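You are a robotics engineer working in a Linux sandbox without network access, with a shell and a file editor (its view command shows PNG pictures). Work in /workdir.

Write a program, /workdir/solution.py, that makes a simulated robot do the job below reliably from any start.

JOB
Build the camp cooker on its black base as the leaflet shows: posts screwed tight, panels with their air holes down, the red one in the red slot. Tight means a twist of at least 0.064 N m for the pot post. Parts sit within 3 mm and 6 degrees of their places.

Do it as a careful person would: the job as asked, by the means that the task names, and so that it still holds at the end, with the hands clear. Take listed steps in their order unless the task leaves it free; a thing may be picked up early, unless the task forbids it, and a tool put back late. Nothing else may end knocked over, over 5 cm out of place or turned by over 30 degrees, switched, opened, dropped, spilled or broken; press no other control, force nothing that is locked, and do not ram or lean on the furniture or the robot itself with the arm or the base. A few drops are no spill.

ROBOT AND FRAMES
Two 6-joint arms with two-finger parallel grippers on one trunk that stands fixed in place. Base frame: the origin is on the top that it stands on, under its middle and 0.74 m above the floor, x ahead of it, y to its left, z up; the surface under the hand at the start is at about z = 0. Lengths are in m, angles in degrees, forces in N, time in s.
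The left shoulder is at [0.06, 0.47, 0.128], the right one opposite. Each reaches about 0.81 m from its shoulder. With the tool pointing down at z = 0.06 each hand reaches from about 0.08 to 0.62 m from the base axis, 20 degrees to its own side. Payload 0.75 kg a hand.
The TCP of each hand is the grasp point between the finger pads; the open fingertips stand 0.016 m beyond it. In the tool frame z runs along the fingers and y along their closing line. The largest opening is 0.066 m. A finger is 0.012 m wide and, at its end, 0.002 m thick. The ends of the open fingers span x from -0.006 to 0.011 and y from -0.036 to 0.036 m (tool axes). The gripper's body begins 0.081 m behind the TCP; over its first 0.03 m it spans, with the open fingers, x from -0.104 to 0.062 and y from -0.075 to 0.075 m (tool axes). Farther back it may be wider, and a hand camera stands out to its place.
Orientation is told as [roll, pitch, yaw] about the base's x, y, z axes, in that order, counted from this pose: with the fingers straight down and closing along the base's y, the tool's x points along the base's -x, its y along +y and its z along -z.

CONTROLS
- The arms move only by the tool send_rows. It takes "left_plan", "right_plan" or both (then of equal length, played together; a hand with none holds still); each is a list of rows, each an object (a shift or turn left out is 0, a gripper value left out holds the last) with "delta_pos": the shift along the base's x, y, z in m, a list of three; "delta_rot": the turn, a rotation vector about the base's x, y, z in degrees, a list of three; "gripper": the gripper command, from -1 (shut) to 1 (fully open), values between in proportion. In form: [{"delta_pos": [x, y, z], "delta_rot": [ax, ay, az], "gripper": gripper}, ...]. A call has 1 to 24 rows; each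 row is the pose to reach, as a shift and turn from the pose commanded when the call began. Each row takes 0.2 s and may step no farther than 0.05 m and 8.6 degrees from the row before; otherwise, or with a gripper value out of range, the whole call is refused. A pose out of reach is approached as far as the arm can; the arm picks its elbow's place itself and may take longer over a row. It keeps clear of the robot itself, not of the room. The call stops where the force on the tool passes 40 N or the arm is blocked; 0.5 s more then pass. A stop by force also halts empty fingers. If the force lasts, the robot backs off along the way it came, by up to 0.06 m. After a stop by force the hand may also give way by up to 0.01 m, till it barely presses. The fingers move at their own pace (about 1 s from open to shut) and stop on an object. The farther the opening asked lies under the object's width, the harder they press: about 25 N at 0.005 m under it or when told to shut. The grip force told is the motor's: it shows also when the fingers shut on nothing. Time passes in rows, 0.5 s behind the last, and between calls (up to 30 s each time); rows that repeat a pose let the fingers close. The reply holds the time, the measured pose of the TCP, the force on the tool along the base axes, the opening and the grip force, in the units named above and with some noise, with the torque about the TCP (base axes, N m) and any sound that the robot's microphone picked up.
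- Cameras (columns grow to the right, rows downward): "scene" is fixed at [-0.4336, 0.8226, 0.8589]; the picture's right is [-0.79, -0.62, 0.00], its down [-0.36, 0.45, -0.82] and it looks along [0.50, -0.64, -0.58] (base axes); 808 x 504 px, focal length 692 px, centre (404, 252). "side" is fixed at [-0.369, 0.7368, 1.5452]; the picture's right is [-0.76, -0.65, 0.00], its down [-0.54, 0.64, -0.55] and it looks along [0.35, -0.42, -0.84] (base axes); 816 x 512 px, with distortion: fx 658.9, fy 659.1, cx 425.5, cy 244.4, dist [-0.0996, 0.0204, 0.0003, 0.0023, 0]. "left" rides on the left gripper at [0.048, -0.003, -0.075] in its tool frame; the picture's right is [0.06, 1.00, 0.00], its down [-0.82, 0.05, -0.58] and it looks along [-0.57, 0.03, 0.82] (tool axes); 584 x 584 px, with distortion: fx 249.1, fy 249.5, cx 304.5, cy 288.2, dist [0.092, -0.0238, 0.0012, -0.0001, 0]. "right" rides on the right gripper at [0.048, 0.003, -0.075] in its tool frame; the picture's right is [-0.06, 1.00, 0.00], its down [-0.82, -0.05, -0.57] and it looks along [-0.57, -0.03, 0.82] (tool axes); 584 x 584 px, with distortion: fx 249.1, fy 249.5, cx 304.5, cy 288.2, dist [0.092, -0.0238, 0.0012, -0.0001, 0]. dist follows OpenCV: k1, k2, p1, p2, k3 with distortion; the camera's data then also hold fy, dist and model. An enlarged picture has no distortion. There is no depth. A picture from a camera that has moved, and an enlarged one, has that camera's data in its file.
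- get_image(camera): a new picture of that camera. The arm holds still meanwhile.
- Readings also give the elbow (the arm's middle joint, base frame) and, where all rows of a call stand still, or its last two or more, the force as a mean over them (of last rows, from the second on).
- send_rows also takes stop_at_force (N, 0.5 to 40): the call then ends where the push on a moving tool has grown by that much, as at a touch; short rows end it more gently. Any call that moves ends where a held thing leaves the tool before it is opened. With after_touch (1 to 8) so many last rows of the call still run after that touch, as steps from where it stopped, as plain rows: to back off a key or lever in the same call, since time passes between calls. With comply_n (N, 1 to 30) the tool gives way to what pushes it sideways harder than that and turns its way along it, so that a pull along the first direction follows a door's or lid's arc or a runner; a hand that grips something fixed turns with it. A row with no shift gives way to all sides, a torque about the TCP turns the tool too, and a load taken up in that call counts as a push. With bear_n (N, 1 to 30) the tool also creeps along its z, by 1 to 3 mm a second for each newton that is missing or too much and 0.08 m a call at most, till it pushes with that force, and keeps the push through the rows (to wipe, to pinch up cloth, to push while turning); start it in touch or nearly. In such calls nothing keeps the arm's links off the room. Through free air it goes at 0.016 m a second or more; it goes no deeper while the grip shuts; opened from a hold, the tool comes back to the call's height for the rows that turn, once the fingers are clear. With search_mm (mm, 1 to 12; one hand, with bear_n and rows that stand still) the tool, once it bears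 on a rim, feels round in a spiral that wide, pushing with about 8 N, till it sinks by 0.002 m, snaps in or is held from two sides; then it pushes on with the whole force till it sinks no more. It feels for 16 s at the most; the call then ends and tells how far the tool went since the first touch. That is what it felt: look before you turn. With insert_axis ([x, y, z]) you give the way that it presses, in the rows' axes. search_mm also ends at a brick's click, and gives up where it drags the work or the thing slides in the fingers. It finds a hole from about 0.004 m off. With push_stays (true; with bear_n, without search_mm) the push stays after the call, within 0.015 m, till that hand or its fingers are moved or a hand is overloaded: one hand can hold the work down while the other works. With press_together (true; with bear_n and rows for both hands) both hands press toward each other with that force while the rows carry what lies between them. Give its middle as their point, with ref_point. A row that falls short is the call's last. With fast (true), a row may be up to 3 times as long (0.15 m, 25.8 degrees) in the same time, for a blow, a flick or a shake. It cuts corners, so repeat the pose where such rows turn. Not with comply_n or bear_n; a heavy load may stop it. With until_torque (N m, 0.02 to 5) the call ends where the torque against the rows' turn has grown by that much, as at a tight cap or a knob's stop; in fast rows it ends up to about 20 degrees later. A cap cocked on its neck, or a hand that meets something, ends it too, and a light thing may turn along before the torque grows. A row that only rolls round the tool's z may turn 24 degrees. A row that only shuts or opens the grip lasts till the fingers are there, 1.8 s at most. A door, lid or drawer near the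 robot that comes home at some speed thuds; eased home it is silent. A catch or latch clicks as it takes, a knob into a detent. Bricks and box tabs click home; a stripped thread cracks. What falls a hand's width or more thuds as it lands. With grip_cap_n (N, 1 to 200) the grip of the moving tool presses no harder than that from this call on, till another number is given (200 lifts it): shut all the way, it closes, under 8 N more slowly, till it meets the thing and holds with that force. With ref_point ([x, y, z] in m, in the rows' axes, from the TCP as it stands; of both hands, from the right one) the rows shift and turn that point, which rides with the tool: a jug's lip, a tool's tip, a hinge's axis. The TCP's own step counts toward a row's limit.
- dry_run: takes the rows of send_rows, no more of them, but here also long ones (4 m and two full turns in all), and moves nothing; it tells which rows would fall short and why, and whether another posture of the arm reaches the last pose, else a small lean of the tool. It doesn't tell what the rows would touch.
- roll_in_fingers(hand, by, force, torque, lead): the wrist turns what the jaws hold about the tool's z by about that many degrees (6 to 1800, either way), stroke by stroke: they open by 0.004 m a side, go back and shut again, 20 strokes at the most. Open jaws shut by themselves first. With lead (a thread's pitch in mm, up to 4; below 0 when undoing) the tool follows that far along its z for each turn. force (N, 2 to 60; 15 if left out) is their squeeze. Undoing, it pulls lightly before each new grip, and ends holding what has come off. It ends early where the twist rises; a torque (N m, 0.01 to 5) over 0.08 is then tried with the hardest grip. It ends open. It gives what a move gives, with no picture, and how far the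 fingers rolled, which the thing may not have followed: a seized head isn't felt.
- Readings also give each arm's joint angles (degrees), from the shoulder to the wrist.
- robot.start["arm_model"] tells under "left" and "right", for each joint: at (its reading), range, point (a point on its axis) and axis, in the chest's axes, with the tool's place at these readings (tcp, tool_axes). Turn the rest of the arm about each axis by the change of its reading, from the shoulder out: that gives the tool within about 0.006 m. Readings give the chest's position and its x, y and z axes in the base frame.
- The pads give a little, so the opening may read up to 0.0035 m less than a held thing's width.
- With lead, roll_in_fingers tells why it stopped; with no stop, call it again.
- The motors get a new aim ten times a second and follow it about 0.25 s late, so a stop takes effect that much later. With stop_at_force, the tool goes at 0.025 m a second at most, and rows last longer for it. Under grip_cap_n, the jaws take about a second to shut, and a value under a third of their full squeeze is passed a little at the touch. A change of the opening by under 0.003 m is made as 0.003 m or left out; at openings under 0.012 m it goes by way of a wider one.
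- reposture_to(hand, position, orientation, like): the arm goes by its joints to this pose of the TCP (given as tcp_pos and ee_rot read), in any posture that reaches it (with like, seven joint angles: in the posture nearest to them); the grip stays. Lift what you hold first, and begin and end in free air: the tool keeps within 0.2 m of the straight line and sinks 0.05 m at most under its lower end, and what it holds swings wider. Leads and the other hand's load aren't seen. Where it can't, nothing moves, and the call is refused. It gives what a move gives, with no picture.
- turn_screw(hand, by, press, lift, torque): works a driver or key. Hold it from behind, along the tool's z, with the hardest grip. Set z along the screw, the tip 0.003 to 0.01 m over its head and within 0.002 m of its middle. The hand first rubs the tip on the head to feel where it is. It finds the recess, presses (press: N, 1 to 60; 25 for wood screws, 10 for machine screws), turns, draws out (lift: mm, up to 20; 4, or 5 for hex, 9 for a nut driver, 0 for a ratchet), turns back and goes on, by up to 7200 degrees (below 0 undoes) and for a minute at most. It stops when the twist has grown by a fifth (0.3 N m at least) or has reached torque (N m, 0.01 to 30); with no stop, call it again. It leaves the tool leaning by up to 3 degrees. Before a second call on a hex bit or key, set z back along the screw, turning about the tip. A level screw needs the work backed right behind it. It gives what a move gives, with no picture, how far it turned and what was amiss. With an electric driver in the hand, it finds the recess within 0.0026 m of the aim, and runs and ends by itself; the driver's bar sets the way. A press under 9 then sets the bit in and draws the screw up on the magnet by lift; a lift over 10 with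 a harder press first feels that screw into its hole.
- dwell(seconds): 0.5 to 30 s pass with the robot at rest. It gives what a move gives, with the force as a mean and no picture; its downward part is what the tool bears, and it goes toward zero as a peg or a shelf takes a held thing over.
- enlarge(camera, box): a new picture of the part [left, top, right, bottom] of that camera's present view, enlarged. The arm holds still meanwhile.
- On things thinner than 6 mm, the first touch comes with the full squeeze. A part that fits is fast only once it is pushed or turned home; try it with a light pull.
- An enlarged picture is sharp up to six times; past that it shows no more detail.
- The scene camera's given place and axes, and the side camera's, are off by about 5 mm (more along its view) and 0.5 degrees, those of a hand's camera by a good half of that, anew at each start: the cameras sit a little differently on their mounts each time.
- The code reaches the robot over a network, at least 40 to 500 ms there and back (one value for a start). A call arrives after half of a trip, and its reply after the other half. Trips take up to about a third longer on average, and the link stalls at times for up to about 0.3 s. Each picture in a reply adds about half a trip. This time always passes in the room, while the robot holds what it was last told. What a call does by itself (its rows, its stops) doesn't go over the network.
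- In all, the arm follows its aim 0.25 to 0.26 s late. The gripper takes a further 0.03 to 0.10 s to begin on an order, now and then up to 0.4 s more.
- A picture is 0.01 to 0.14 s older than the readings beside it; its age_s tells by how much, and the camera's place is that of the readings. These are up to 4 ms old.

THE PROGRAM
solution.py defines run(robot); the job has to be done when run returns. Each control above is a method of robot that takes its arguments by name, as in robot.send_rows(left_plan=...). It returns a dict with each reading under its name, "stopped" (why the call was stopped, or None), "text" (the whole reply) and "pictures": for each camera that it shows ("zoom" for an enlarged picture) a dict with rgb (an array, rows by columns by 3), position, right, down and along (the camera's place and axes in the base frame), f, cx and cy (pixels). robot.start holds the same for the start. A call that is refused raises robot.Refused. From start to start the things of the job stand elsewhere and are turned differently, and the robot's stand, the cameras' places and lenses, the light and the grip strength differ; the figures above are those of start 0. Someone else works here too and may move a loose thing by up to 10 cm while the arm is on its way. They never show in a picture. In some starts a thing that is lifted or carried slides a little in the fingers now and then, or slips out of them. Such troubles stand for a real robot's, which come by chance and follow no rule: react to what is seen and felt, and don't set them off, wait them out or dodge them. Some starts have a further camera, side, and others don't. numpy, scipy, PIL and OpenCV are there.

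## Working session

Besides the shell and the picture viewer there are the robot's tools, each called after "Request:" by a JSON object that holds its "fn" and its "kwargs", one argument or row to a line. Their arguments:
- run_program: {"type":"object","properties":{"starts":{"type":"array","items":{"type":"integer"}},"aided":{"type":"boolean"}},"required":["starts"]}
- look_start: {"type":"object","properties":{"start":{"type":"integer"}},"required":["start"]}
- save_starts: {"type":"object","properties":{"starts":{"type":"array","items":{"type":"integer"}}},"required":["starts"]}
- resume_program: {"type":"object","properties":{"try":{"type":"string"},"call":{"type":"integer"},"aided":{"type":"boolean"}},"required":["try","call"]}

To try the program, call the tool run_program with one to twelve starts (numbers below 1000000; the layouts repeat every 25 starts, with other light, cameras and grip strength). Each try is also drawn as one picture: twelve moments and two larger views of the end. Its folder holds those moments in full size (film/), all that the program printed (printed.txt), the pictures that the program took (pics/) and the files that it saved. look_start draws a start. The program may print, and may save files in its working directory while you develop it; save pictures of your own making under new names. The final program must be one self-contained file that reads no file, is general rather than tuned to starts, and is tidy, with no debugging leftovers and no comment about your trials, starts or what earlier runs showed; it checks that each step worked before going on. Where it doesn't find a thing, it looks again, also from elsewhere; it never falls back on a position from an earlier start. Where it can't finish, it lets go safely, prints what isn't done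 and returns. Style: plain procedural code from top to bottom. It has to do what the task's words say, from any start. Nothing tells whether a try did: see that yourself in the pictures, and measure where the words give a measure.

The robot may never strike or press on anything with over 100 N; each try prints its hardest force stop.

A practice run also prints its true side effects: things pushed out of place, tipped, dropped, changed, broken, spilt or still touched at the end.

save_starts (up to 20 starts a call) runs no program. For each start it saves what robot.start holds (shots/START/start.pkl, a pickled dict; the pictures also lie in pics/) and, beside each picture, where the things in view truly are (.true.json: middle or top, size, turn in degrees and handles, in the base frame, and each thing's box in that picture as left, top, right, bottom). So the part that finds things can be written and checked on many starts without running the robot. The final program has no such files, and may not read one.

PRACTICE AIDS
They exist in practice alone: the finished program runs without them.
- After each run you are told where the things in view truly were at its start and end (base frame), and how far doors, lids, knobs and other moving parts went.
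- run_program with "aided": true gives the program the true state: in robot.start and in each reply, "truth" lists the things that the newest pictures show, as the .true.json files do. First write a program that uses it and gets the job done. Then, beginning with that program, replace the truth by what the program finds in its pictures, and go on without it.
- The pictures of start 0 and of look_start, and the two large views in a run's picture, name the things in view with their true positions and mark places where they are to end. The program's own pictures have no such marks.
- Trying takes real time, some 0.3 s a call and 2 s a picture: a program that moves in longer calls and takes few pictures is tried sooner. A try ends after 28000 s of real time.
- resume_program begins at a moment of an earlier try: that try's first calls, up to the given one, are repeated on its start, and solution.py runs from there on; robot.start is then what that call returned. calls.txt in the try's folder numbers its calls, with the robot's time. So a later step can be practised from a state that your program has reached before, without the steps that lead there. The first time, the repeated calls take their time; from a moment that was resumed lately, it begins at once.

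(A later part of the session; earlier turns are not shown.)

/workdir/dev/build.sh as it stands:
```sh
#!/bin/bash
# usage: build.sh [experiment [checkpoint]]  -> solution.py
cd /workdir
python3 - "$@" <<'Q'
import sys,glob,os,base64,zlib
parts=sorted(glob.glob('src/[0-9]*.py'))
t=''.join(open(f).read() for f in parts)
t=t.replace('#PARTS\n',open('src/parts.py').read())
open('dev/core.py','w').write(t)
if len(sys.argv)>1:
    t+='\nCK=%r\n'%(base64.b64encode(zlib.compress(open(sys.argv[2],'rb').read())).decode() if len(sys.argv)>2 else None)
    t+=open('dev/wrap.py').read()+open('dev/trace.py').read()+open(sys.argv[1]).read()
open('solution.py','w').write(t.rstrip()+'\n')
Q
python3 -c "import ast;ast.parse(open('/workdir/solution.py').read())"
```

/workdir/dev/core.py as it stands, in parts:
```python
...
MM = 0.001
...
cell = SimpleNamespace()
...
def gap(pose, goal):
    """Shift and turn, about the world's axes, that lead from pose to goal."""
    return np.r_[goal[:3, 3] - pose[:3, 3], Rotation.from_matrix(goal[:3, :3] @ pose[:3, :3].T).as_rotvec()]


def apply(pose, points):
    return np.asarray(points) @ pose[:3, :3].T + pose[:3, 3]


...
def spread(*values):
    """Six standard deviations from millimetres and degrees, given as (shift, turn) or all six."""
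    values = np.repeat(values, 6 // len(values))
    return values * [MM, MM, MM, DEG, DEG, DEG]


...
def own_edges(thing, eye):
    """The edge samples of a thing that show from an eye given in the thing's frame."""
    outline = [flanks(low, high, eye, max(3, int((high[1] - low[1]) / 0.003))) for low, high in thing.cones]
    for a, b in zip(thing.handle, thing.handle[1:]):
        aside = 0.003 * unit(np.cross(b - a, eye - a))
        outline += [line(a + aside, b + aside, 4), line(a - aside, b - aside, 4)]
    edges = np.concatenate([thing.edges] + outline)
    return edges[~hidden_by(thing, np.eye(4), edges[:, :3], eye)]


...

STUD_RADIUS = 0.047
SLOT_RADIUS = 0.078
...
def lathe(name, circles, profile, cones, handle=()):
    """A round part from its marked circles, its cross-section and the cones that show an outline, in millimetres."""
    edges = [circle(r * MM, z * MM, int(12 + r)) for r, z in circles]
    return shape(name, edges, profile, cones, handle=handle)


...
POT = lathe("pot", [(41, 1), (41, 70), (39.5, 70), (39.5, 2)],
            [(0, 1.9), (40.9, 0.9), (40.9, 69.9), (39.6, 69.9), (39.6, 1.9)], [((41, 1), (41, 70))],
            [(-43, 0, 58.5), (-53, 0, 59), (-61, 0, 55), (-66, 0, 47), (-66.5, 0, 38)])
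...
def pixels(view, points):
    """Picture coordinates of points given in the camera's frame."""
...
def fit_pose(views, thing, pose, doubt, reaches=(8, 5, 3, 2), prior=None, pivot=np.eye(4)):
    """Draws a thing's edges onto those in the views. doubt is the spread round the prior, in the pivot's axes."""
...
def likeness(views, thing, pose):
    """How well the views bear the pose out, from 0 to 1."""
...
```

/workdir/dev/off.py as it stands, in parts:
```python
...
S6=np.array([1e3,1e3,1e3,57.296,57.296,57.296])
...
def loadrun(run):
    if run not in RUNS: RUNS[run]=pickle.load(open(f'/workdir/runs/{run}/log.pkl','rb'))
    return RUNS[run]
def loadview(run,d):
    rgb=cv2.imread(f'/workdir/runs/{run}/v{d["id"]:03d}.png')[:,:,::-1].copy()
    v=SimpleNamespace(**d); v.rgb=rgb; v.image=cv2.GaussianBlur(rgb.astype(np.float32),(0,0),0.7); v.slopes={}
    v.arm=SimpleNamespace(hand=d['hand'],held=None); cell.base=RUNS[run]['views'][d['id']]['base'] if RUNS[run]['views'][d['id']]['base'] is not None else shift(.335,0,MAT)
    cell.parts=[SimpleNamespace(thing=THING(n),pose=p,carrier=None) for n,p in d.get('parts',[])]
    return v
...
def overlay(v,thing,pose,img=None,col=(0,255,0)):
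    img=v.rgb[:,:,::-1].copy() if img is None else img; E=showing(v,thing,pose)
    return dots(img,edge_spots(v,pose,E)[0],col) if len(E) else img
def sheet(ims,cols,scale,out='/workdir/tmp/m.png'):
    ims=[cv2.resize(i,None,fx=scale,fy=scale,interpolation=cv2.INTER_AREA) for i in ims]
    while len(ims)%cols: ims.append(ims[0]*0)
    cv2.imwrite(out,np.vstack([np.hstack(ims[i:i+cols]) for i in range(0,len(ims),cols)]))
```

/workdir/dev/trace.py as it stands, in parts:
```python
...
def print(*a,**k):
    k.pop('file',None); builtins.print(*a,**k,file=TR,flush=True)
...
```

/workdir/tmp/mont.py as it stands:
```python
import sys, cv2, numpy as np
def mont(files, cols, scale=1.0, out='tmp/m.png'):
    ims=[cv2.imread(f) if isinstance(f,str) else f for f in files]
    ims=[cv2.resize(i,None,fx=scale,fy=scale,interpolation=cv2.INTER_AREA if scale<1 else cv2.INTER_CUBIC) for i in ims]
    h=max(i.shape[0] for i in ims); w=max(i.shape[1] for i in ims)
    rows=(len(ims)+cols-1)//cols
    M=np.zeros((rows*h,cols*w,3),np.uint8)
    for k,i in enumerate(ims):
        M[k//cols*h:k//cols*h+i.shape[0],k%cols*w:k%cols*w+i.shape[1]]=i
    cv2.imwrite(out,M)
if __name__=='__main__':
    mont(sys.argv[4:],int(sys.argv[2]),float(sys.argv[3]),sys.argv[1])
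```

View /workdir/tmp/m.png

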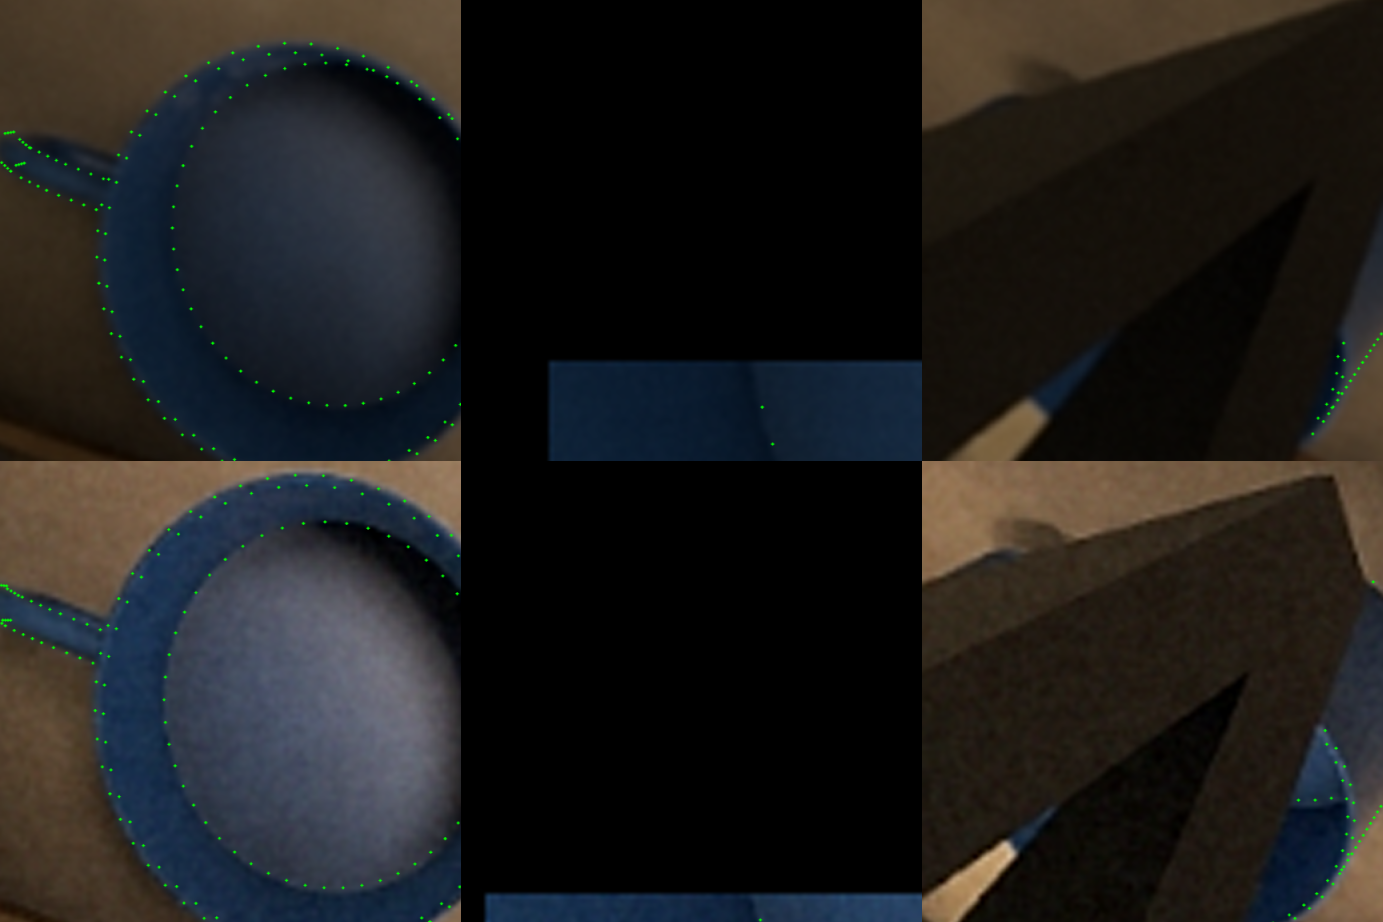

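```bash
cd /workdir && cat > tmp/pot2.py <<'E'
import sys; sys.path.insert(0,'/workdir/dev')
from off import *
C=[]
for s in (126,129,132,135,136,137,127,133):
    run=f'033_start{s}'; d=loadrun(run)
    for i,w in d['views'].items():
        P=[p for n,p in w['parts'] if n=='pot' and p is not None]
        if not P or i<32: continue
        v=SimpleNamespace(**w); pts=apply(inv(v.camera)@P[0],np.array([(-.045,0,.06),(-.07,0,.04),(-.045,0,.015)])); uv=pixels(v,pts)
        eye=apply(inv(P[0]),v.camera[:3,3])
        if np.all((uv>0)&(uv<584)) and pts[:,2].min()>0.02 and eye[0]<0.0: C.append((abs(np.cross(uv[1]-uv[0],uv[2]-uv[0]))/2,run,i,P[0]))
C.sort(key=lambda c:-c[0]); ims=[]
for a,run,i,P in C[:18:3]:
    v=loadview(run,loadrun(run)['views'][i]); print(a,run,i); ims.append(cv2.resize(overlay(v,POT,P),(584,584)))
sheet(ims,3,0.8)
E
python3 tmp/pot2.py 2>/dev/null
```

```text
8409.065354042163 033_start132 253
6714.106229296866 033_start135 277
5469.889784113455 033_start135 275
5173.540582901041 033_start129 390
1941.6019040852427 033_start129 393
```

View /workdir/tmp/m.png

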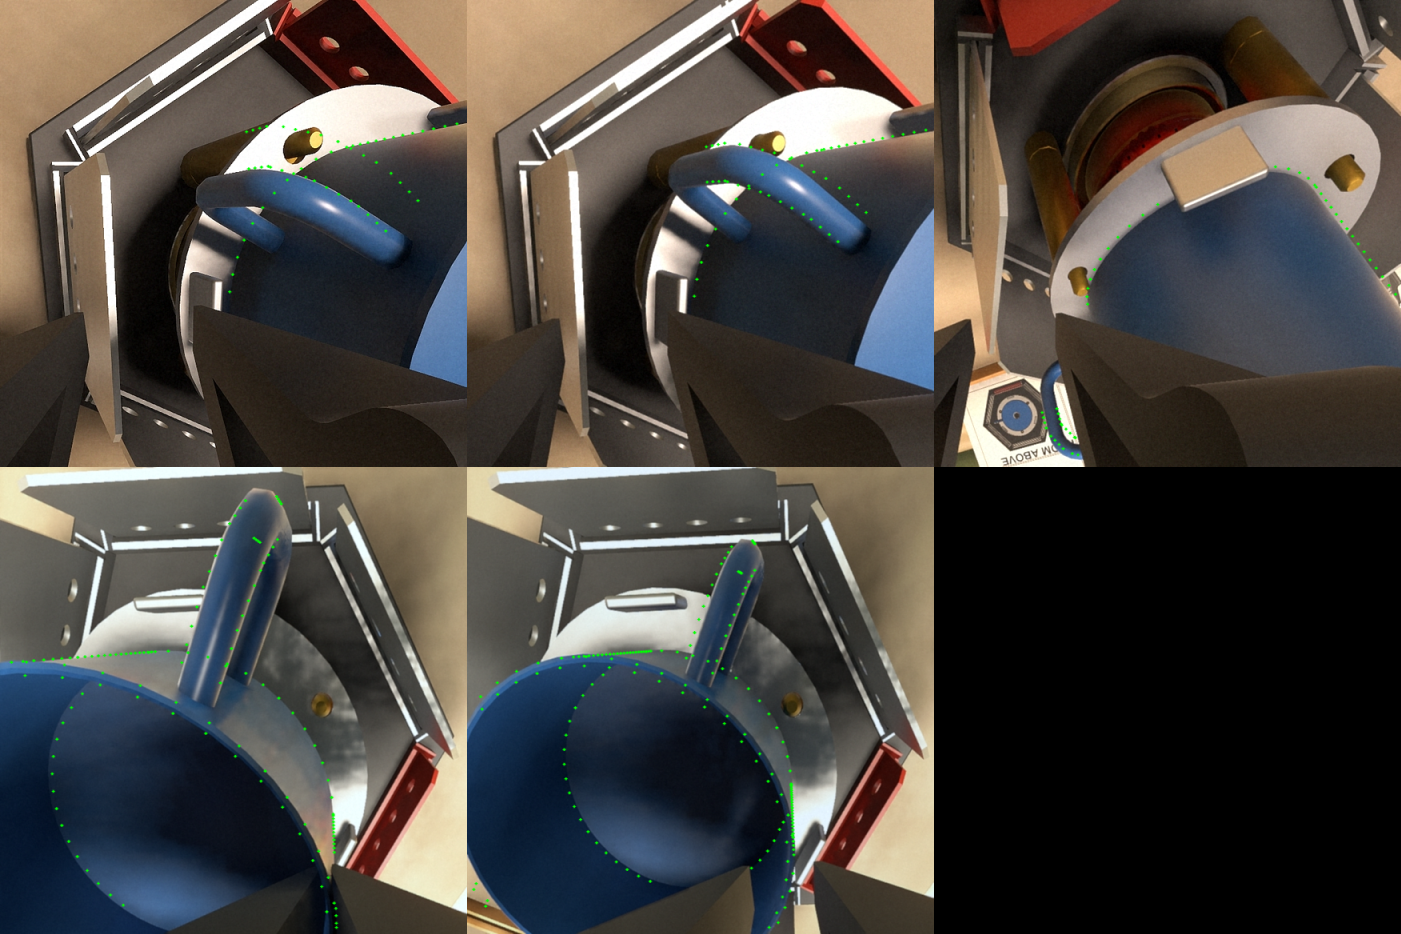

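```bash
cd /workdir && cat > tmp/pot3.py <<'E'
import sys; sys.path.insert(0,'/workdir/dev')
from off import *
run='033_start135'; w=loadrun(run)['views'][277]; v=loadview(run,w); P=[p for n,p in w['parts'] if n=='pot'][0]
f=fit_pose([v],POT,P,spread(1,1,1,0.3,0.3,2)); print(f.share,gap(P,f.pose)*S6); P=f.pose
C=inv(P)@v.camera
for x,y in ((858,240),(830,212),(800,187),(780,173),(760,163),(740,158),(720,157),(700,162),(686,172),(683,187),(695,200),(715,212),(738,228)):
    u=np.array([((x-467)/0.8-v.cx)/v.fx,(y/0.8-v.cy)/v.fy,1]); r=C[:3,:3]@u; p=C[:3,3]-r*C[1,3]/r[1]; print(p*1e3)
E
python3 tmp/pot3.py
```

```text
0.5862068965517241 [ 0.43 -0.04 -0.22 -0.17  0.05 -0.03]
[-40.66   0.    57.38]
[-50.07   0.    58.94]
[-57.66   0.    58.98]
[-61.75   0.    58.25]
[-64.83   0.    56.36]
[-66.85  -0.    52.85]
[-68.07   0.    47.68]
[-67.96   0.    39.35]
[-66.04   0.    29.07]
[-61.35   0.    18.33]
[-55.92   0.    15.14]
[-50.41   0.    16.87]
[-42.85   0.    17.25]
```

```bash
cd /workdir && sed -i 's/aside = 0.003 \* unit/aside = HANDLE_RADIUS * unit/' src/30_see.py && sed -i 's/^STUD_RADIUS = 0.047/HANDLE_RADIUS = 0.003\nSTUD_RADIUS = 0.047/' src/30_see.py && dev/build.sh && cat > tmp/refit.py <<'E'
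import sys; sys.path.insert(0,'/workdir/dev')
from off import *
import core
name=sys.argv[1]
def make(p):
    if name=='pot':
        core.HANDLE_RADIUS=p['r']*MM; a,b,x,c,e=p['a'],p['b'],p['x'],p['c'],p['e']
        H=[(-43,0,a),(-x+c,0,a),(-x+0.3*c,0,a-0.3*e),(-x,0,a-e),(-x,0,b+e),(-x+0.3*c,0,b+0.3*e),(-x+c,0,b),(-43,0,b)]
        return lathe('pot',[(p['rb'],p['zb']),(p['ro'],70),(p['ri'],70)],[(0,1.9),(p['rb']-.1,p['zb']-.1),(p['ro']-.1,69.9),(p['ri']+.1,69.9),(p['ri']+.1,1.9)],[((p['rb'],p['zb']),(p['ro'],70))],H)
    R,z,k,kz,t,tz=42.9,p['z'],p['k'],p['kz'],p['t'],p['tz']
    return lathe('lid',[(R,z),(k,kz),(t,tz)],[(0,0),(38,0),(38,8),(R-.1,8),(R-.1,z-.1),(k-.1,kz-.1),(t-.1,tz-.1),(0,tz-.1)],[((k,kz),(t,tz))])
p=dict(a=58.5,b=17,x=67,c=9,e=9,r=3.0,rb=41,zb=1,ro=41,ri=39.5) if name=='pot' else dict(z=10,k=8.8,kz=13.5,t=8.6,tz=29)
step=dict(a=.6,b=1,x=.6,c=1.5,e=1.5,r=.2,rb=.15,zb=.5,ri=.12) if name=='pot' else dict(k=.15,kz=.4,t=.15,tz=.4)
D=[]
for s in (126,129,133,135,136,137):
    run=f'033_start{s}'; d=loadrun(run); best={}
    for f in d['fits']:
        if f['thing']==name and f['share']>0.5:
            k=tuple(v['id'] for v in f['views'])
            if k not in best or f['share']>best[k]['share']: best[k]=f
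    for f in list(best.values())[:7]:
        vs=[loadview(run,v) for v in f['views']]; D.append([vs,f['pose'],cell.parts,cell.base])
    if name=='pot' and s in(135,136,137):
        for i,w in d['views'].items():
            P=[q for n,q in w['parts'] if n=='pot' and q is not None]
            if P and P[0][2,3]>0.08 and any(n=='lid' and q is not None and q[2,3]>0.14 for n,q in w['parts']):
                v=loadview(run,w); uv=pixels(v,apply(inv(v.camera)@P[0],np.array([(-.045,0,.06),(-.07,0,.04),(-.045,0,.015)])))
                if np.all((uv>0)&(uv<584)): D.append([[v],P[0],cell.parts,cell.base])
print(len(D))
def score(p,keep=False):
    th=make(p); S=[]; A=[]
    for e in D:
        cell.parts=[q for q in e[2] if q.thing.name!=name]; cell.base=e[3]
        f=fit_pose(e[0],th,e[1],spread(2,2,2,2,2,2 if name=='pot' else 0.01),(4,3,2)); S.append(f.share); A.append(likeness(e[0],th,f.pose))
        if keep: e[1]=f.pose
    return np.mean(A)+0.5*np.mean(S),np.mean(S),np.min(S)
for rnd in range(3):
    best=score(p,True); print(rnd,np.round(best,3),{k:round(v,2) for k,v in p.items()},flush=True)
    for k,h in step.items():
        for sg in (1,-1):
            moved_=False
            while True:
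                q=dict(p); q[k]+=sg*h; s=score(q)
                if s[0]>best[0]+1e-4: p,best,moved_=q,s,True
                else: break
            if moved_: break
print(np.round(score(p,True),3),{k:round(v,2) for k,v in p.items()})
th=make(p); ims=[]
for e in D[::len(D)//6][:6]:
    cell.parts=[q for q in e[2] if q.thing.name!=name]; ims.append(cv2.resize(overlay(e[0][0],th,e[1]),(584,584)))
sheet(ims,6,0.45,f'/workdir/tmp/m_{name}.png')
E
cd tmp; (OMP_NUM_THREADS=1 timeout 550 python3 refit.py pot > r1.txt 2>&1 & OMP_NUM_THREADS=1 timeout 550 python3 refit.py lid > r2.txt 2>&1; wait); cat r1.txt r2.txt
```

```text
58
Traceback (most recent call last):
  File "/workdir/tmp/refit.py", line 38, in <module>
    best=score(p,True); print(rnd,np.round(best,3),{k:round(v,2) for k,v in p.items()},flush=True)
  File "/workdir/tmp/refit.py", line 34, in score
    f=fit_pose(e[0],th,e[1],spread(2,2,2,2,2,2 if name=='pot' else 0.01),(4,3,2)); S.append(f.share); A.append(likeness(e[0],th,f.pose))
                                                                                                               ~~~~~~~~^^^^^^^^^^^^^^^^
  File "/workdir/dev/core.py", line 1053, in likeness
    if thing.turns == 2:
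       ^^^^^^^^^^^
AttributeError: 'types.SimpleNamespace' object has no attribute 'turns'
39
Traceback (most recent call last):
  File "/workdir/tmp/refit.py", line 38, in <module>
    best=score(p,True); print(rnd,np.round(best,3),{k:round(v,2) for k,v in p.items()},flush=True)
  File "/workdir/tmp/refit.py", line 34, in score
    f=fit_pose(e[0],th,e[1],spread(2,2,2,2,2,2 if name=='pot' else 0.01),(4,3,2)); S.append(f.share); A.append(likeness(e[0],th,f.pose))
                                                                                                               ~~~~~~~~^^^^^^^^^^^^^^^^
  File "/workdir/dev/core.py", line 1053, in likeness
    if thing.turns == 2:
       ^^^^^^^^^^^
AttributeError: 'types.SimpleNamespace' object has no attribute 'turns'
```

```bash
cd /workdir/tmp; sed -i 's/    th=make(p); S=\[\]; A=\[\]/    th=make(p); th.turns=1; S=[]; A=[]/' refit.py; (OMP_NUM_THREADS=1 timeout 550 python3 refit.py pot > r1.txt 2>&1 & OMP_NUM_THREADS=1 timeout 550 python3 refit.py lid > r2.txt 2>&1; wait); cat r1.txt r2.txt; python3 -c "
import cv2,numpy as np;cv2.imwrite('m.png',np.vstack([cv2.imread('m_pot.png'),cv2.imread('m_lid.png')]))"
```

```text
58
0 [0.8  0.72 0.29] {'a': 58.5, 'b': 17, 'x': 67, 'c': 9, 'e': 9, 'r': 3.0, 'rb': 41, 'zb': 1, 'ro': 41, 'ri': 39.5}
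1 [0.88 0.82 0.29] {'a': 59.1, 'b': 21, 'x': 65.8, 'c': 9, 'e': 7.5, 'r': 2.8, 'rb': 41, 'zb': 0.5, 'ro': 41, 'ri': 39.74}
2 [0.88 0.82 0.3 ] {'a': 59.1, 'b': 21, 'x': 65.2, 'c': 9, 'e': 7.5, 'r': 2.8, 'rb': 41, 'zb': 1.0, 'ro': 41, 'ri': 39.74}
[0.89 0.83 0.31] {'a': 59.1, 'b': 21, 'x': 65.8, 'c': 10.5, 'e': 7.5, 'r': 2.8, 'rb': 40.85, 'zb': 2.5, 'ro': 41, 'ri': 39.74}
39
0 [0.75 0.67 0.44] {'z': 10, 'k': 8.8, 'kz': 13.5, 't': 8.6, 'tz': 29}
1 [0.88 0.82 0.43] {'z': 10, 'k': 7.75, 'kz': 13.5, 't': 8.9, 'tz': 29.4}
2 [0.89 0.81 0.42] {'z': 10, 'k': 7.6, 'kz': 13.5, 't': 8.9, 'tz': 29.8}
[0.89 0.82 0.46] {'z': 10, 'k': 7.6, 'kz': 13.5, 't': 8.75, 'tz': 29.8}
```

View /workdir/tmp/m.png

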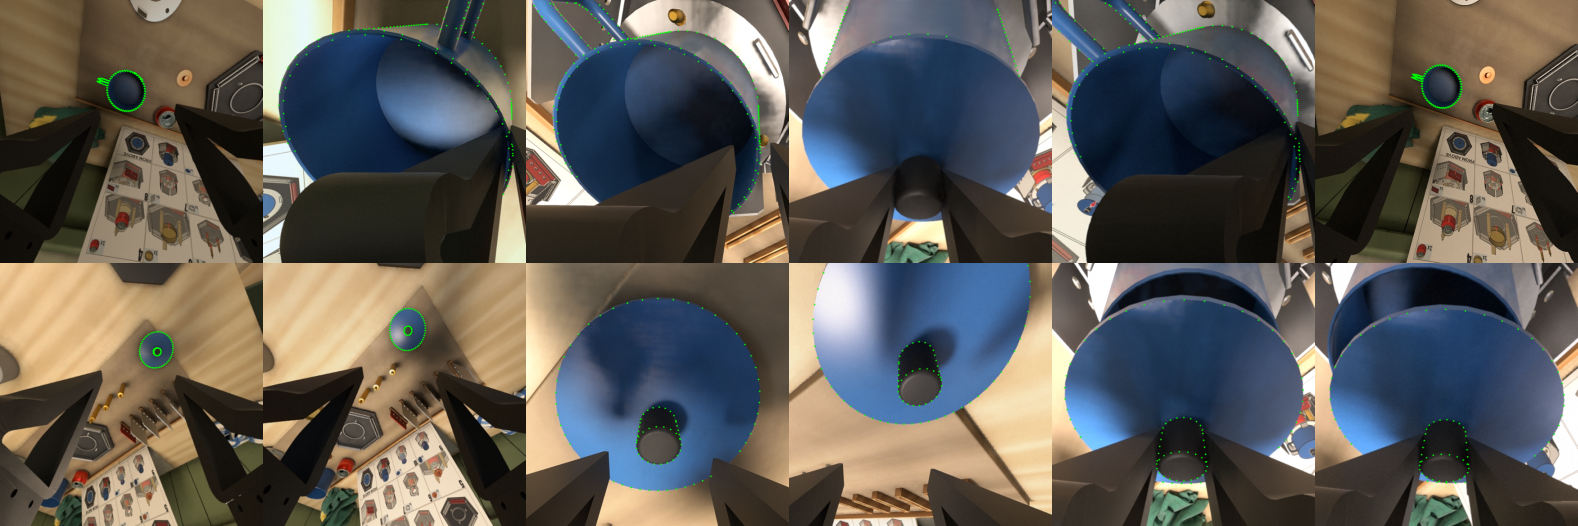

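```bash
cd /workdir && cat > tmp/steps.py <<'E'
import sys,re,glob
for f in sorted(glob.glob(f'/workdir/runs/{sys.argv[1]}_start*/trace.txt')):
    t=open(f,errors='ignore').read(); out=[]
    for b in t.split('\n== ')[1:]:
        name=b.split('\n')[0]; nm=re.sub(r' c\d+ t\d+','',name).replace(' degrees','').replace('tightening the post at ','T').replace('post at ','P').replace('tall panel at ','W').replace('standing the panels upright','chk').replace('the last look at the panels','last').replace(' panel','')
        a=b.count('\n take '); p=b.count('\n put '); w=b.count(' plan_wedge'); g=len(re.findall(r'grip +c\d+ t\d+ 0 ->',b)); o=len(re.findall(r'\n   creep',b))
        tries=sum(len(re.findall(r'off_seat[^\n]*\n(?= release|   creep)',x.split('\n release')[0]+'\n release')) for x in b.split('\n put ')[1:])
        out.append(f'{nm}:{a}/{tries}/{g-p}' if a else f'{nm}:{g}')
    print(f.split('/')[-2][-8:],' '.join(out))
E
python3 tmp/steps.py 033; awk '/^== red/,/^== standing/' runs/033_start129/trace.txt | grep -av 'fit[0-9]' | cut -c1-170 | head -70
```

```text
start126 P-120:1/2/0 P0:1/2/0 P120:1/2/0 T-120:6 T0:6 T120:6 pan:1/2/0 stove:1/2/0 cover:1/2/0 ring:1/2/0 W-60:2/4/3 W-120:1/2/0 W0:1/2/1 W60:1/2/1 W120:1/2/3 red:1/6/2 chk:0 pot:2/4/0 lid:1/2/0 last:0
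start127 P-120:1/4/0 P0:1/8/0 P120:1/4/0 T-120:8 T0:7 T120:7 pan:1/2/0 stove:1/2/0 cover:2/4/0 ring:1/2/0 W-60:2/4/2 W-120:1/2/1 W0:1/2/1 W60:1/3/1 W120:1/2/5 red:1/2/1 chk:0 pot:1/2/0 lid:7/0/0
start129 P-120:1/6/0 P0:1/2/0 P120:1/2/0 T-120:6 T0:6 T120:6 pan:1/2/0 stove:1/2/0 cover:1/2/0 ring:1/2/0 W-60:2/4/1 W-120:1/2/1 W0:1/2/1 W60:1/2/0 W120:1/2/3 red:2/2/77 chk:1 pot:1/2/0 lid:7/2/0 last:0
start132 P-120:1/2/0 P0:1/4/0 P120:1/4/0 T-120:6 T0:6 T120:6 pan:1/2/0 stove:2/4/0 cover:1/2/0 ring:1/3/0 W-60:2/4/1 W-120:1/2/1 W0:1/2/2 W60:1/2/2 W120:1/2/2 red:1/8/2 chk:0 pot:1/2/0 lid:1/2/0 last:0
start133 P-120:1/2/0 P0:1/2/0 P120:1/2/0 T-120:6 T0:6 T120:6 pan:1/2/0 stove:1/4/0 cover:1/2/0 ring:1/2/0 W-60:2/4/2 W-120:1/2/1 W0:1/2/1 W60:1/2/2 W120:1/2/2 red:1/2/0 chk:3 pot:1/2/0 lid:3/0/0
start135 P-120:1/4/0 P0:1/4/0 P120:1/2/0 T-120:6 T0:6 T120:6 pan:1/2/0 stove:1/4/0 cover:1/4/0 ring:1/2/0 W-60:2/4/1 W-120:1/2/5 W0:1/4/1 W60:1/2/3 W120:1/2/3 red:1/2/2 chk:7 pot:1/2/0 lid:1/2/0 last:0
start136 P-120:1/4/0 P0:1/2/0 P120:1/2/0 T-120:6 T0:6 T120:6 pan:1/2/0 stove:1/4/0 cover:2/4/0 ring:1/2/0 W-60:2/4/2 W-120:1/2/1 W0:1/2/2 W60:1/2/2 W120:1/2/2 red:1/4/0 chk:5 pot:1/2/0 lid:1/2/0 last:0
start137 P-120:1/2/0 P0:1/2/0 P120:1/4/0 T-120:6 T0:7 T120:6 pan:1/2/0 stove:1/4/0 cover:1/2/0 ring:1/2/0 W-60:2/4/1 W-120:1/2/4 W0:1/2/4 W60:1/2/1 W120:1/2/2 red:1/4/2 chk:1 pot:1/2/0 lid:1/2/0 last:1
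== red panel c560 t981
 take red panel c560 t981 left cost 9.3 at [384.6 161.7 9.0] grip [0.0 0.0 40.0] lean 0
   grip   c561 t983 18 -> 17.7 0.0N
   creep  c565 t996 off [0.1 -0.6 -0.9 0.0 -0.1 -0.1] z 58.0 F [0.4 0.1 0.7]
   settle c565 t996 off [0.1 -0.6 -0.9 0.0 -0.1 -0.1] z 58.0 F [0.4 0.1 0.7]
   grip   c566 t998 0 -> 0.7 32.5N
   creep  c567 t1000 off [-1.6 0.6 -3.3 0.4 0.3 -0.1] z 85.5 F [0.2 -0.2 -1.6]
 put c568 t1000 [-77.6 0.0 14.0]
   creep  c573 t1011 off [0.5 -0.1 -0.2 -0.2 0.2 0.0] z 84.1 F [0.0 -0.4 1.0]
   settle c573 t1011 off [0.4 -0.2 -0.3 -0.2 0.2 0.0] z 84.1 F [0.0 -0.4 1.0]
   off_seat beside 0.5 above 12.7 tilt 5.8
   creep  c574 t1012 off [-0.4 -0.0 0.3 -0.0 -0.3 -0.2] z 69.7 F [0.4 -0.9 1.5]
   off_seat beside 0.7 above -1.6 tilt 6.2
 release c575 t1012
   creep  c576 t1014 off [-0.2 -0.1 -1.2 0.1 -0.1 -0.0] z 69.3 F [0.1 0.5 -1.8]
   grip   c577 t1015 14 -> 13.8 0.0N
   creep  c578 t1017 off [-0.5 2.0 -4.2 0.7 0.1 -0.1] z 95.1 F [-0.5 0.4 -1.1]
   off_seat beside 0.6 above 0.1 tilt 5.8
 seated True c580 t1017
   TRUTH red panel [-2.0 0.6 0.5] yaw -91.0 tilt 6 base [0.335, -0.007, 0.02] -91.0 panels [6, 0, 0, 0, 6, 0]
   off_seat beside 0.6 above 0.1 tilt 5.8
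   firm False c580 t1017 lean -4.1 yaw 0.06
 plan_wedge c580 t1017 left cost 15.3 pad [0.0 0.0 43.0] axis [-1.7 15.9] room [4.0 4.2]
   grip   c581 t1021 18 -> 17.7 0.1N
   creep  c584 t1026 off [0.2 -0.6 1.9 -0.3 -0.5 0.3] z 73.7 F [-0.1 -1.2 1.8]
   settle c586 t1028 off [-0.1 0.7 -0.1 0.2 -0.0 0.0] z 71.7 F [-1.4 4.3 0.1]
   grip   c587 t1029 0 -> 2.5 31.9N
   grip   c588 t1031 18 -> 18.4 0.1N
   firm False c590 t1031 lean -4.5 yaw 0.00
   settle c594 t1035 off [0.3 -2.0 -0.7 -0.2 -0.2 -0.3] z 71.4 F [1.1 -4.6 -0.1]
   grip   c595 t1037 0 -> 2.5 32.2N
   grip   c596 t1038 18 -> 17.7 0.0N
   firm False c598 t1038 lean -4.4 yaw 0.04
   settle c599 t1040 off [0.6 -0.3 -0.6 -0.2 -0.1 0.2] z 71.2 F [1.5 -4.4 0.0]
   grip   c600 t1041 0 -> 2.8 31.6N
   grip   c601 t1043 18 -> 17.7 0.2N
   firm False c603 t1043 lean -4.5 yaw 0.01
   settle c606 t1047 off [0.6 -0.4 -0.2 -0.0 0.1 0.3] z 71.4 F [0.0 -0.6 1.1]
   grip   c607 t1048 0 -> 2.8 31.9N
   grip   c608 t1050 18 -> 17.7 0.0N
   firm False c610 t1050 lean -4.5 yaw 0.06
   settle c611 t1051 off [-0.3 -0.1 -1.0 0.2 0.1 -0.2] z 70.6 F [0.5 -3.6 -0.9]
   grip   c612 t1053 0 -> 2.5 32.1N
   grip   c613 t1054 18 -> 18.4 0.0N
   firm False c615 t1054 lean -4.4 yaw 0.02
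   settle c616 t1056 off [-0.6 -0.0 0.6 -0.1 0.0 -0.1] z 72.6 F [0.9 -3.6 -1.2]
   grip   c617 t1058 0 -> 2.3 32.1N
   grip   c618 t1059 18 -> 18.2 0.1N
   firm False c620 t1059 lean -4.5 yaw 0.03
   settle c622 t1062 off [0.3 0.3 -0.3 0.2 0.1 0.1] z 71.6 F [-0.9 3.5 -0.6]
   grip   c623 t1063 0 -> 2.5 31.9N
   grip   c624 t1065 18 -> 17.5 0.1N
   firm False c626 t1065 lean -4.5 yaw 0.00
   settle c628 t1068 off [-0.2 -0.5 0.5 -0.2 0.0 0.2] z 72.5 F [1.2 -2.3 -0.6]
   grip   c629 t1069 0 -> 2.3 31.9N
   grip   c630 t1070 18 -> 18.4 0.0N
   firm False c632 t1070 lean -4.5 yaw 0.04
   settle c633 t1072 off [0.1 0.3 1.1 -0.0 -0.1 -0.1] z 73.0 F [-0.2 0.3 1.5]
   grip   c634 t1074 0 -> 2.5 32.4N
   grip   c635 t1076 18 -> 17.5 0.1N
   firm False c637 t1076 lean -2.9 yaw 0.27
   settle c638 t1077 off [0.4 0.8 0.3 -0.0 -0.2 0.2] z 72.0 F [-0.3 4.1 0.1]
   grip   c639 t1079 0 -> 2.5 32.1N
   grip   c640 t1080 18 -> 17.5 0.0N
   firm False c642 t1080 lean -4.5 yaw 0.05
   settle c644 t1083 off [0.4 -0.7 -0.1 -0.1 -0.3 -0.1] z 71.7 F [0.8 2.3 -0.5]
   grip   c645 t1085 0 -> 2.5 32.0N
   grip   c646 t1086 18 -> 17.7 0.0N
   firm False c648 t1086 lean -4.4 yaw 0.02
   settle c648 t1086 off [-0.2 -0.5 -0.1 -0.0 -0.3 0.1] z 71.7 F [-0.8 3.0 0.0]
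```

```bash
cd /workdir && for s in 126 127 129 132 133 135 136 137; do echo "-- $s"; awk '/^== red/,/^== pot/' runs/033_start$s/trace.txt | awk '/plan_wedge/{w=$0} /^==/{printf "\n%s ",$2} /^ take/{printf "TAKE(%s lean %s) ",$6,$NF} /grip .* 0 ->/{ if(w!=""){n=split(w,a," "); printf "\n  [%s %s %s %s %s %s %s %s %s %s %s] ",a[4],a[6],a[8],a[9],a[10],a[12],a[13],a[14],a[15],a[16],""; w=""} printf "g%s ",$6} /firm/{ if(p!=$6)printf "%s/%s ",$6,$8; p=$6}' | cut -c1-420; echo; done
```

```text
-- 126

red TAKE(left lean 0) g0.8 -4.0/0.01 
  [right 16.3 [0.0 0.0 43.0] [1.7 -15.9] room [3.4 4.0] ] g3.0 -2.9/0.29 g3.2 0.1/0.48 0.2/0.50 
standing -0.1/0.57 0.0/0.57 0.1/0.53 
pot 

-- 127

red TAKE(left lean 0) g0.9 -4.3/0.01 
  [right 15.4 [-20.0 0.0 43.0] [-7.9 -17.0] room [5.5 5.6] ] g3.5 0.0/0.52 0.2/0.51 
standing -0.0/0.65 -0.1/0.65 0.0/0.63 0.2/0.54 -0.0/0.57 0.2/0.53 
pot 

-- 129

red TAKE(left lean 0) g0.7 -4.1/0.06 
  [left 15.3 [0.0 0.0 43.0] [-1.7 15.9] room [4.0 4.2] ] g2.5 -4.5/0.00 g2.5 -4.4/0.04 g2.8 -4.5/0.01 g2.8 g2.5 -4.4/0.02 g2.3 -4.5/0.03 g2.5 g2.3 g2.5 -2.9/0.27 g2.5 -4.5/0.05 g2.5 -4.4/0.02 g2.5 g2.5 g2.5 -4.5/0.00 
  [left 15.3 [0.0 0.0 43.0] [-1.7 15.9] room [4.0 4.2] ] g2.5 -4.4/0.06 g2.5 -4.5/0.02 g2.5 g2.3 g2.5 -2.4/0.37 g2.5 -4.4/0.07 g2.5 -4.5/0.04 g2.3 g2.8 -4.4/0.06 g2.3 -4.5/0.03 g2.3 g2.8 g2.5 g2.3 -4.6/-0.03 
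  [left 15.3 [0.0 0.0 43.0] [-1.7 15.9] room [4.0 4.2] ] g2.8 -4.5/0.05 g2.3 g2.5 g2.3 g2.3 -4.4/0.03 g2.5 -4.5/0.07 g2.5 g2.1 g2.5 g2.5 -4.4/0.05 g2.5 -4.5/0.03 g2.5 g2.3 g2.3 TAKE(left lean 0) -4.6/0.02 
  [left 15.3 [0.0 0.0 43.0] [-1.7 15.9] room [4.0 4.2] ] g2.3 -4.4/0.06 g2.8 -4.5/0.03 g2.5 g2.1 g2.5 g2.5 -4.4/0.01 g2.3 -4.5/-0.01 g2.3 g2.5 -4.4/0.03 g2.5 -4.5/0.03 g2.8 -4.4/0.04 g2.5 -4.5/0.01 g2.5 g2.3 -4.6/0.11 
  [left 15.3 [0.0 0.0 43.0] [-1.7 15.9] room [4.0 4.2] ] g2.5 -4.5/0.06 g2.5 g2.3 g2.3 g2.3 g2.3 g2.8 g2.8 g2.5 g2.5 g2.3 -4.4/0.03 g2.3 -4.5/-0.00 g2.5 g2.3 
  [left 15.3 [0.0 0.0 43.0] [-1.7 15.9] room [4.0 4.2] ] g2.1 g2.5 -3.4/0.20 g2.3 -4.4/0.04 g2.8 -4.5/0.02 g2.3 -4.4/0.05 g2.5 g2.8 -2.5/0.37 -2.8/0.48 
standing 0.2/0.58 0.1/0.50 -0.0/0.46 -8.9/-0.05 
  [left 7.2 [-20.0 0.0 83.0] [0.0 0.0] room [5.1 8.3] ] g1.6 -0.1/0.52 0.0/0.50 0.1/0.57 -2.5/0.36 
pot 

-- 132

red TAKE(left lean 0) g0.9 -3.6/-0.02 
  [right 14.9 [-20.0 0.0 43.0] [-7.9 -17.0] room [5.9 6.0] ] g3.1 -4.5/-0.02 g3.7 0.1/0.42 0.2/0.46 
standing 0.1/0.59 0.2/0.51 
pot 

-- 133

red TAKE(left lean 0) g0.9 0.4/0.04 
standing -9.0/0.02 
  [right 5.3 [0.0 0.0 83.0] [0.0 0.0] room [4.8 7.9] ] g1.6 8.5/-0.03 g1.6 -0.0/0.73 0.1/0.77 -9.0/0.04 
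  [right 4.4 [0.0 0.0 83.0] [9.9 1.0] room [7.5 10.6] ] g1.6 0.0/0.55 0.1/0.61 -0.0/0.54 -0.3/0.55 0.3/-0.02 
pot 

-- 135

red TAKE(left lean 0) g0.8 -4.4/-0.00 
  [right 14.9 [-20.0 0.0 43.0] [-7.9 -17.0] room [5.8 6.0] ] g3.0 -4.5/-0.03 g3.2 0.2/0.49 
standing -9.2/0.05 
  [right 4.6 [0.0 0.0 83.0] [9.9 1.0] room [7.3 10.3] ] g1.5 8.9/-0.04 g1.5 -8.1/0.00 g1.5 -9.1/0.02 g1.5 -0.1/0.55 -0.0/0.52 -8.9/-0.01 
  [left 7.4 [-20.0 0.0 83.0] [9.9 1.0] room [5.5 8.7] ] g1.5 g1.5 -8.5/0.04 g1.5 0.0/0.68 0.1/0.68 -0.0/0.61 0.3/0.54 
pot 

-- 136

red TAKE(left lean 10) g0.7 0.5/-0.07 
standing 9.1/0.04 
  [right 3.7 [0.0 0.0 83.0] [0.0 0.0] room [8.3 10.4] ] g1.5 -8.9/-0.04 g1.5 8.3/-0.07 g1.9 -8.1/-0.04 g1.9 7.7/-0.02 g1.5 0.0/0.70 0.1/0.76 -0.1/0.61 0.1/0.71 0.5/-0.02 
pot 

-- 137

red TAKE(left lean 0) g0.8 -4.1/-0.04 
  [right 14.4 [-20.0 0.0 43.0] [-7.9 -17.0] room [6.3 6.3] ] g3.5 -4.6/-0.03 g3.5 0.2/0.38 0.1/0.42 
standing 0.0/0.64 -8.8/0.03 
  [right 4.9 [0.0 0.0 83.0] [9.9 1.0] room [7.1 9.8] ] g1.6 0.2/0.76 0.3/0.71 0.1/0.59 0.2/0.56 0.1/0.43 
pot 
```

```bash
cd /workdir && cat > tmp/fall.py <<'E'
import sys,re,glob; sys.path.insert(0,'/workdir/dev')
from off import *
for f in sorted(glob.glob(f'/workdir/runs/{sys.argv[1]}_start*/trace.txt')):
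    run=f.split('/')[-2]; d=loadrun(run); t=open(f,errors='ignore').read()
    marks=[(int(m.group(2)),m.group(1)) for m in re.finditer(r'\n== (.*) c(\d+) t',t)]
    b=[x for x in d['start']['truth'] if x['name']=='cooker base'][0]['centre']
    st={}; out=[]
    for i,v in d['views'].items():
        for x in v['truth'] or []:
            if 'panel' in x['name'] and x['foot_top_z'][0]>0.015 and x['foot_top_z'][0]<0.022:
                a=int(round(np.degrees(np.arctan2(x['centre'][1]-b[1],x['centre'][0]-b[0]))/60))*60%360
                if a in st and st[a][0]<=1 and x['tilt']>=4:
                    c0,c1=st[a][1],v['call']; step=[m for c,m in marks if c<c1][-1]
                    acts=[]
                    for e in d['log'][c0:c1]:
                        p=e['args'].get('left_plan') or e['args'].get('right_plan')
                        if p: acts.append(('shut' if p[0]['gripper']==-1 else 'open') if 'gripper' in p[0] else f'm{len(p)}')
                    out.append(f'   panel {a} fell c{c0}-{c1} in "{step}": '+' '.join(acts[-8:]))
                st[a]=(x['tilt'],v['call'])
    print(run); print('\n'.join(out))
E
python3 tmp/fall.py 033
```

```text
033_start126
   panel 120 fell c362-366 in "tall panel at -60 degrees": m2 open m7
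   panel 0 fell c459-463 in "tall panel at 0 degrees": m2 open m7
   panel 120 fell c531-535 in "tall panel at 120 degrees": m2 open m7
033_start127
   panel 120 fell c431-435 in "tall panel at -60 degrees": m2 open m7
   panel 300 fell c460-464 in "tall panel at -60 degrees": m10 shut open
   panel 0 fell c528-532 in "tall panel at 0 degrees": m2 open m7
   panel 60 fell c571-575 in "tall panel at 60 degrees": m2 open m7
   panel 120 fell c617-625 in "tall panel at 120 degrees": m10 m2 m2 m2 m2 shut open
033_start129
   panel 240 fell c370-374 in "tall panel at -60 degrees": m2 open m8
   panel 240 fell c430-434 in "tall panel at -120 degrees": m2 open m8
   panel 0 fell c470-474 in "tall panel at 0 degrees": m2 open m7
   panel 60 fell c513-518 in "tall panel at 120 degrees": m13 m2 shut m7
   panel 120 fell c528-532 in "tall panel at 120 degrees": m2 open m7
033_start132
   panel 300 fell c433-437 in "tall panel at -60 degrees": m2 open m7
   panel 240 fell c474-478 in "tall panel at -120 degrees": m2 open m7
   panel 0 fell c514-518 in "tall panel at 0 degrees": m2 open m7
   panel 60 fell c557-561 in "tall panel at 60 degrees": m2 open m7
   panel 120 fell c600-604 in "tall panel at 120 degrees": m2 open m7
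033_start133
   panel 300 fell c386-391 in "tall panel at -60 degrees": m10 m2 shut open
   panel 300 fell c407-411 in "tall panel at -120 degrees": m11 shut m8
   panel 0 fell c478-482 in "tall panel at 60 degrees": m11 shut m8
   panel 60 fell c489-493 in "tall panel at 60 degrees": m2 open m7
   panel 120 fell c529-533 in "tall panel at 120 degrees": m2 open m8
   panel 300 fell c610-618 in "standing the panels upright": m10 m2 m2 m2 m2 shut open
033_start135
   panel 120 fell c382-386 in "tall panel at -60 degrees": m2 open m7
   panel 240 fell c454-460 in "tall panel at -120 degrees": m10 m2 m2 shut open
   panel 0 fell c535-539 in "tall panel at 60 degrees": m11 shut m8
   panel 60 fell c555-562 in "tall panel at 60 degrees": m9 m2 m2 m2 shut open
   panel 60 fell c578-582 in "tall panel at 120 degrees": m12 shut m8
   panel 120 fell c598-606 in "tall panel at 120 degrees": m10 m2 m2 m2 m2 shut open
033_start136
   panel 300 fell c435-439 in "tall panel at -60 degrees": m2 open m7
   panel 240 fell c500-505 in "tall panel at 0 degrees": m10 m2 shut m8
   panel 60 fell c569-577 in "tall panel at 60 degrees": m8 m2 m2 m2 m2 shut open
   panel 120 fell c603-607 in "tall panel at 120 degrees": m2 open m8
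033_start137
   panel 120 fell c374-378 in "tall panel at -60 degrees": m2 open m7
   panel 240 fell c432-436 in "tall panel at -120 degrees": m2 open m7
   panel 0 fell c488-492 in "tall panel at 0 degrees": m2 open m7
   panel 0 fell c535-540 in "tall panel at 60 degrees": m11 m2 shut m7
   panel 60 fell c547-551 in "tall panel at 60 degrees": m2 open m7
   panel 120 fell c588-593 in "tall panel at 120 degrees": m10 m2 shut open
   panel 0 fell c698-705 in "pot": m12 m2 m2 m2 shut m8
```

```bash
cd /workdir && cat > tmp/fall2.py <<'E'
import sys,re,glob; sys.path.insert(0,'/workdir/dev')
from off import *
R=[]
for f in sorted(glob.glob(f'/workdir/runs/{sys.argv[1]}_start*/trace.txt')):
    run=f.split('/')[-2]; d=loadrun(run); t=open(f,errors='ignore').read()
    clock={}; c=0
    for e in d['log']: c=e['r'].get('clock',c); clock[e['n']]=c
    b=[x for x in d['start']['truth'] if x['name']=='cooker base'][0]['centre']
    H={}
    for i,v in d['views'].items():
        for x in v['truth'] or []:
            if 'panel' in x['name'] and 0.015<x['foot_top_z'][0]<0.022:
                a=int(round(np.degrees(np.arctan2(x['centre'][1]-b[1],x['centre'][0]-b[0]))/60))*60%360
                H.setdefault(a,[]).append((v['call'],x['tilt']))
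    firm={int(m.group(1)):(float(m.group(2)),float(m.group(3))) for m in re.finditer(r'firm True c(\d+) t\d+ lean (\S+) yaw (\S+)',t)}
    for a,h in H.items():
        k=0
        while k<len(h):
            if h[k][1]<=2:
                j=k
                while j+1<len(h) and h[j+1][1]<=2: j+=1
                F=[(c,firm[c]) for c in firm if h[k][0]<=c<=h[k][0]+8 and c<=h[j][0]]
                if F: R.append((j+1<len(h),round(clock[h[j][0]]-clock[F[0][0]]),round(clock[h[min(j+1,len(h)-1)][0]]-clock[F[0][0]]),run[-3:],a,[x[1] for x in F]))
                k=j
            k+=1
for r in sorted(R): 
    if r[0]: print(r)
print('stayed',[(r[1],r[5][-1][1]) for r in sorted(R) if not r[0]])
E
python3 tmp/fall2.py 033; python3 tmp/fall2.py 032
```

```text
(True, 7, 15, '129', 60, [(0.4, -0.32)])
(True, 9, 16, '135', 60, [(0.1, 0.76), (0.2, 0.74)])
(True, 13, 20, '133', 300, [(0.1, 0.66), (0.0, 0.71)])
(True, 26, 37, '133', 300, [(-0.0, 0.73), (0.1, 0.77), (0.1, 0.61)])
(True, 40, 52, '137', 0, [(0.2, 0.76), (0.3, 0.71)])
stayed [(43, 0.57), (169, 0.61), (184, 0.68), (207, 0.66), (224, 0.6), (228, 0.52), (240, 0.04), (271, 0.5), (274, 0.52), (278, 0.42), (282, 0.53), (282, -0.07), (297, 0.48), (342, 0.58), (342, 0.5), (346, 0.66), (354, 0.67), (358, 0.51), (362, 0.57), (362, 0.65), (383, 0.5), (406, 0.69), (408, 0.61), (424, 0.63), (427, 0.66), (477, 0.61), (478, 0.66), (495, 0.76), (510, 0.61), (536, 0.57), (537, 0.77), (562, -0.47), (573, 0.57), (581, 0.61), (606, 0.53), (629, 0.79), (701, 0.64), (1024, 0.59), (1125, 0.66), (1180, 0.5), (1239, 0.75)]
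(True, 11, 18, '106', 300, [(-0.2, 0.72), (-0.0, 0.78)])
stayed [(45, 0.61), (70, 0.39), (75, 0.71), (87, 0.52), (92, 0.62), (143, 0.7), (158, 0.71), (178, 0.62), (199, 0.62), (206, 0.65), (212, 0.6), (242, 0.58), (261, 0.57), (270, 0.59), (274, 0.57), (312, 0.62), (341, 0.63), (343, 0.6), (423, 0.74)]
```

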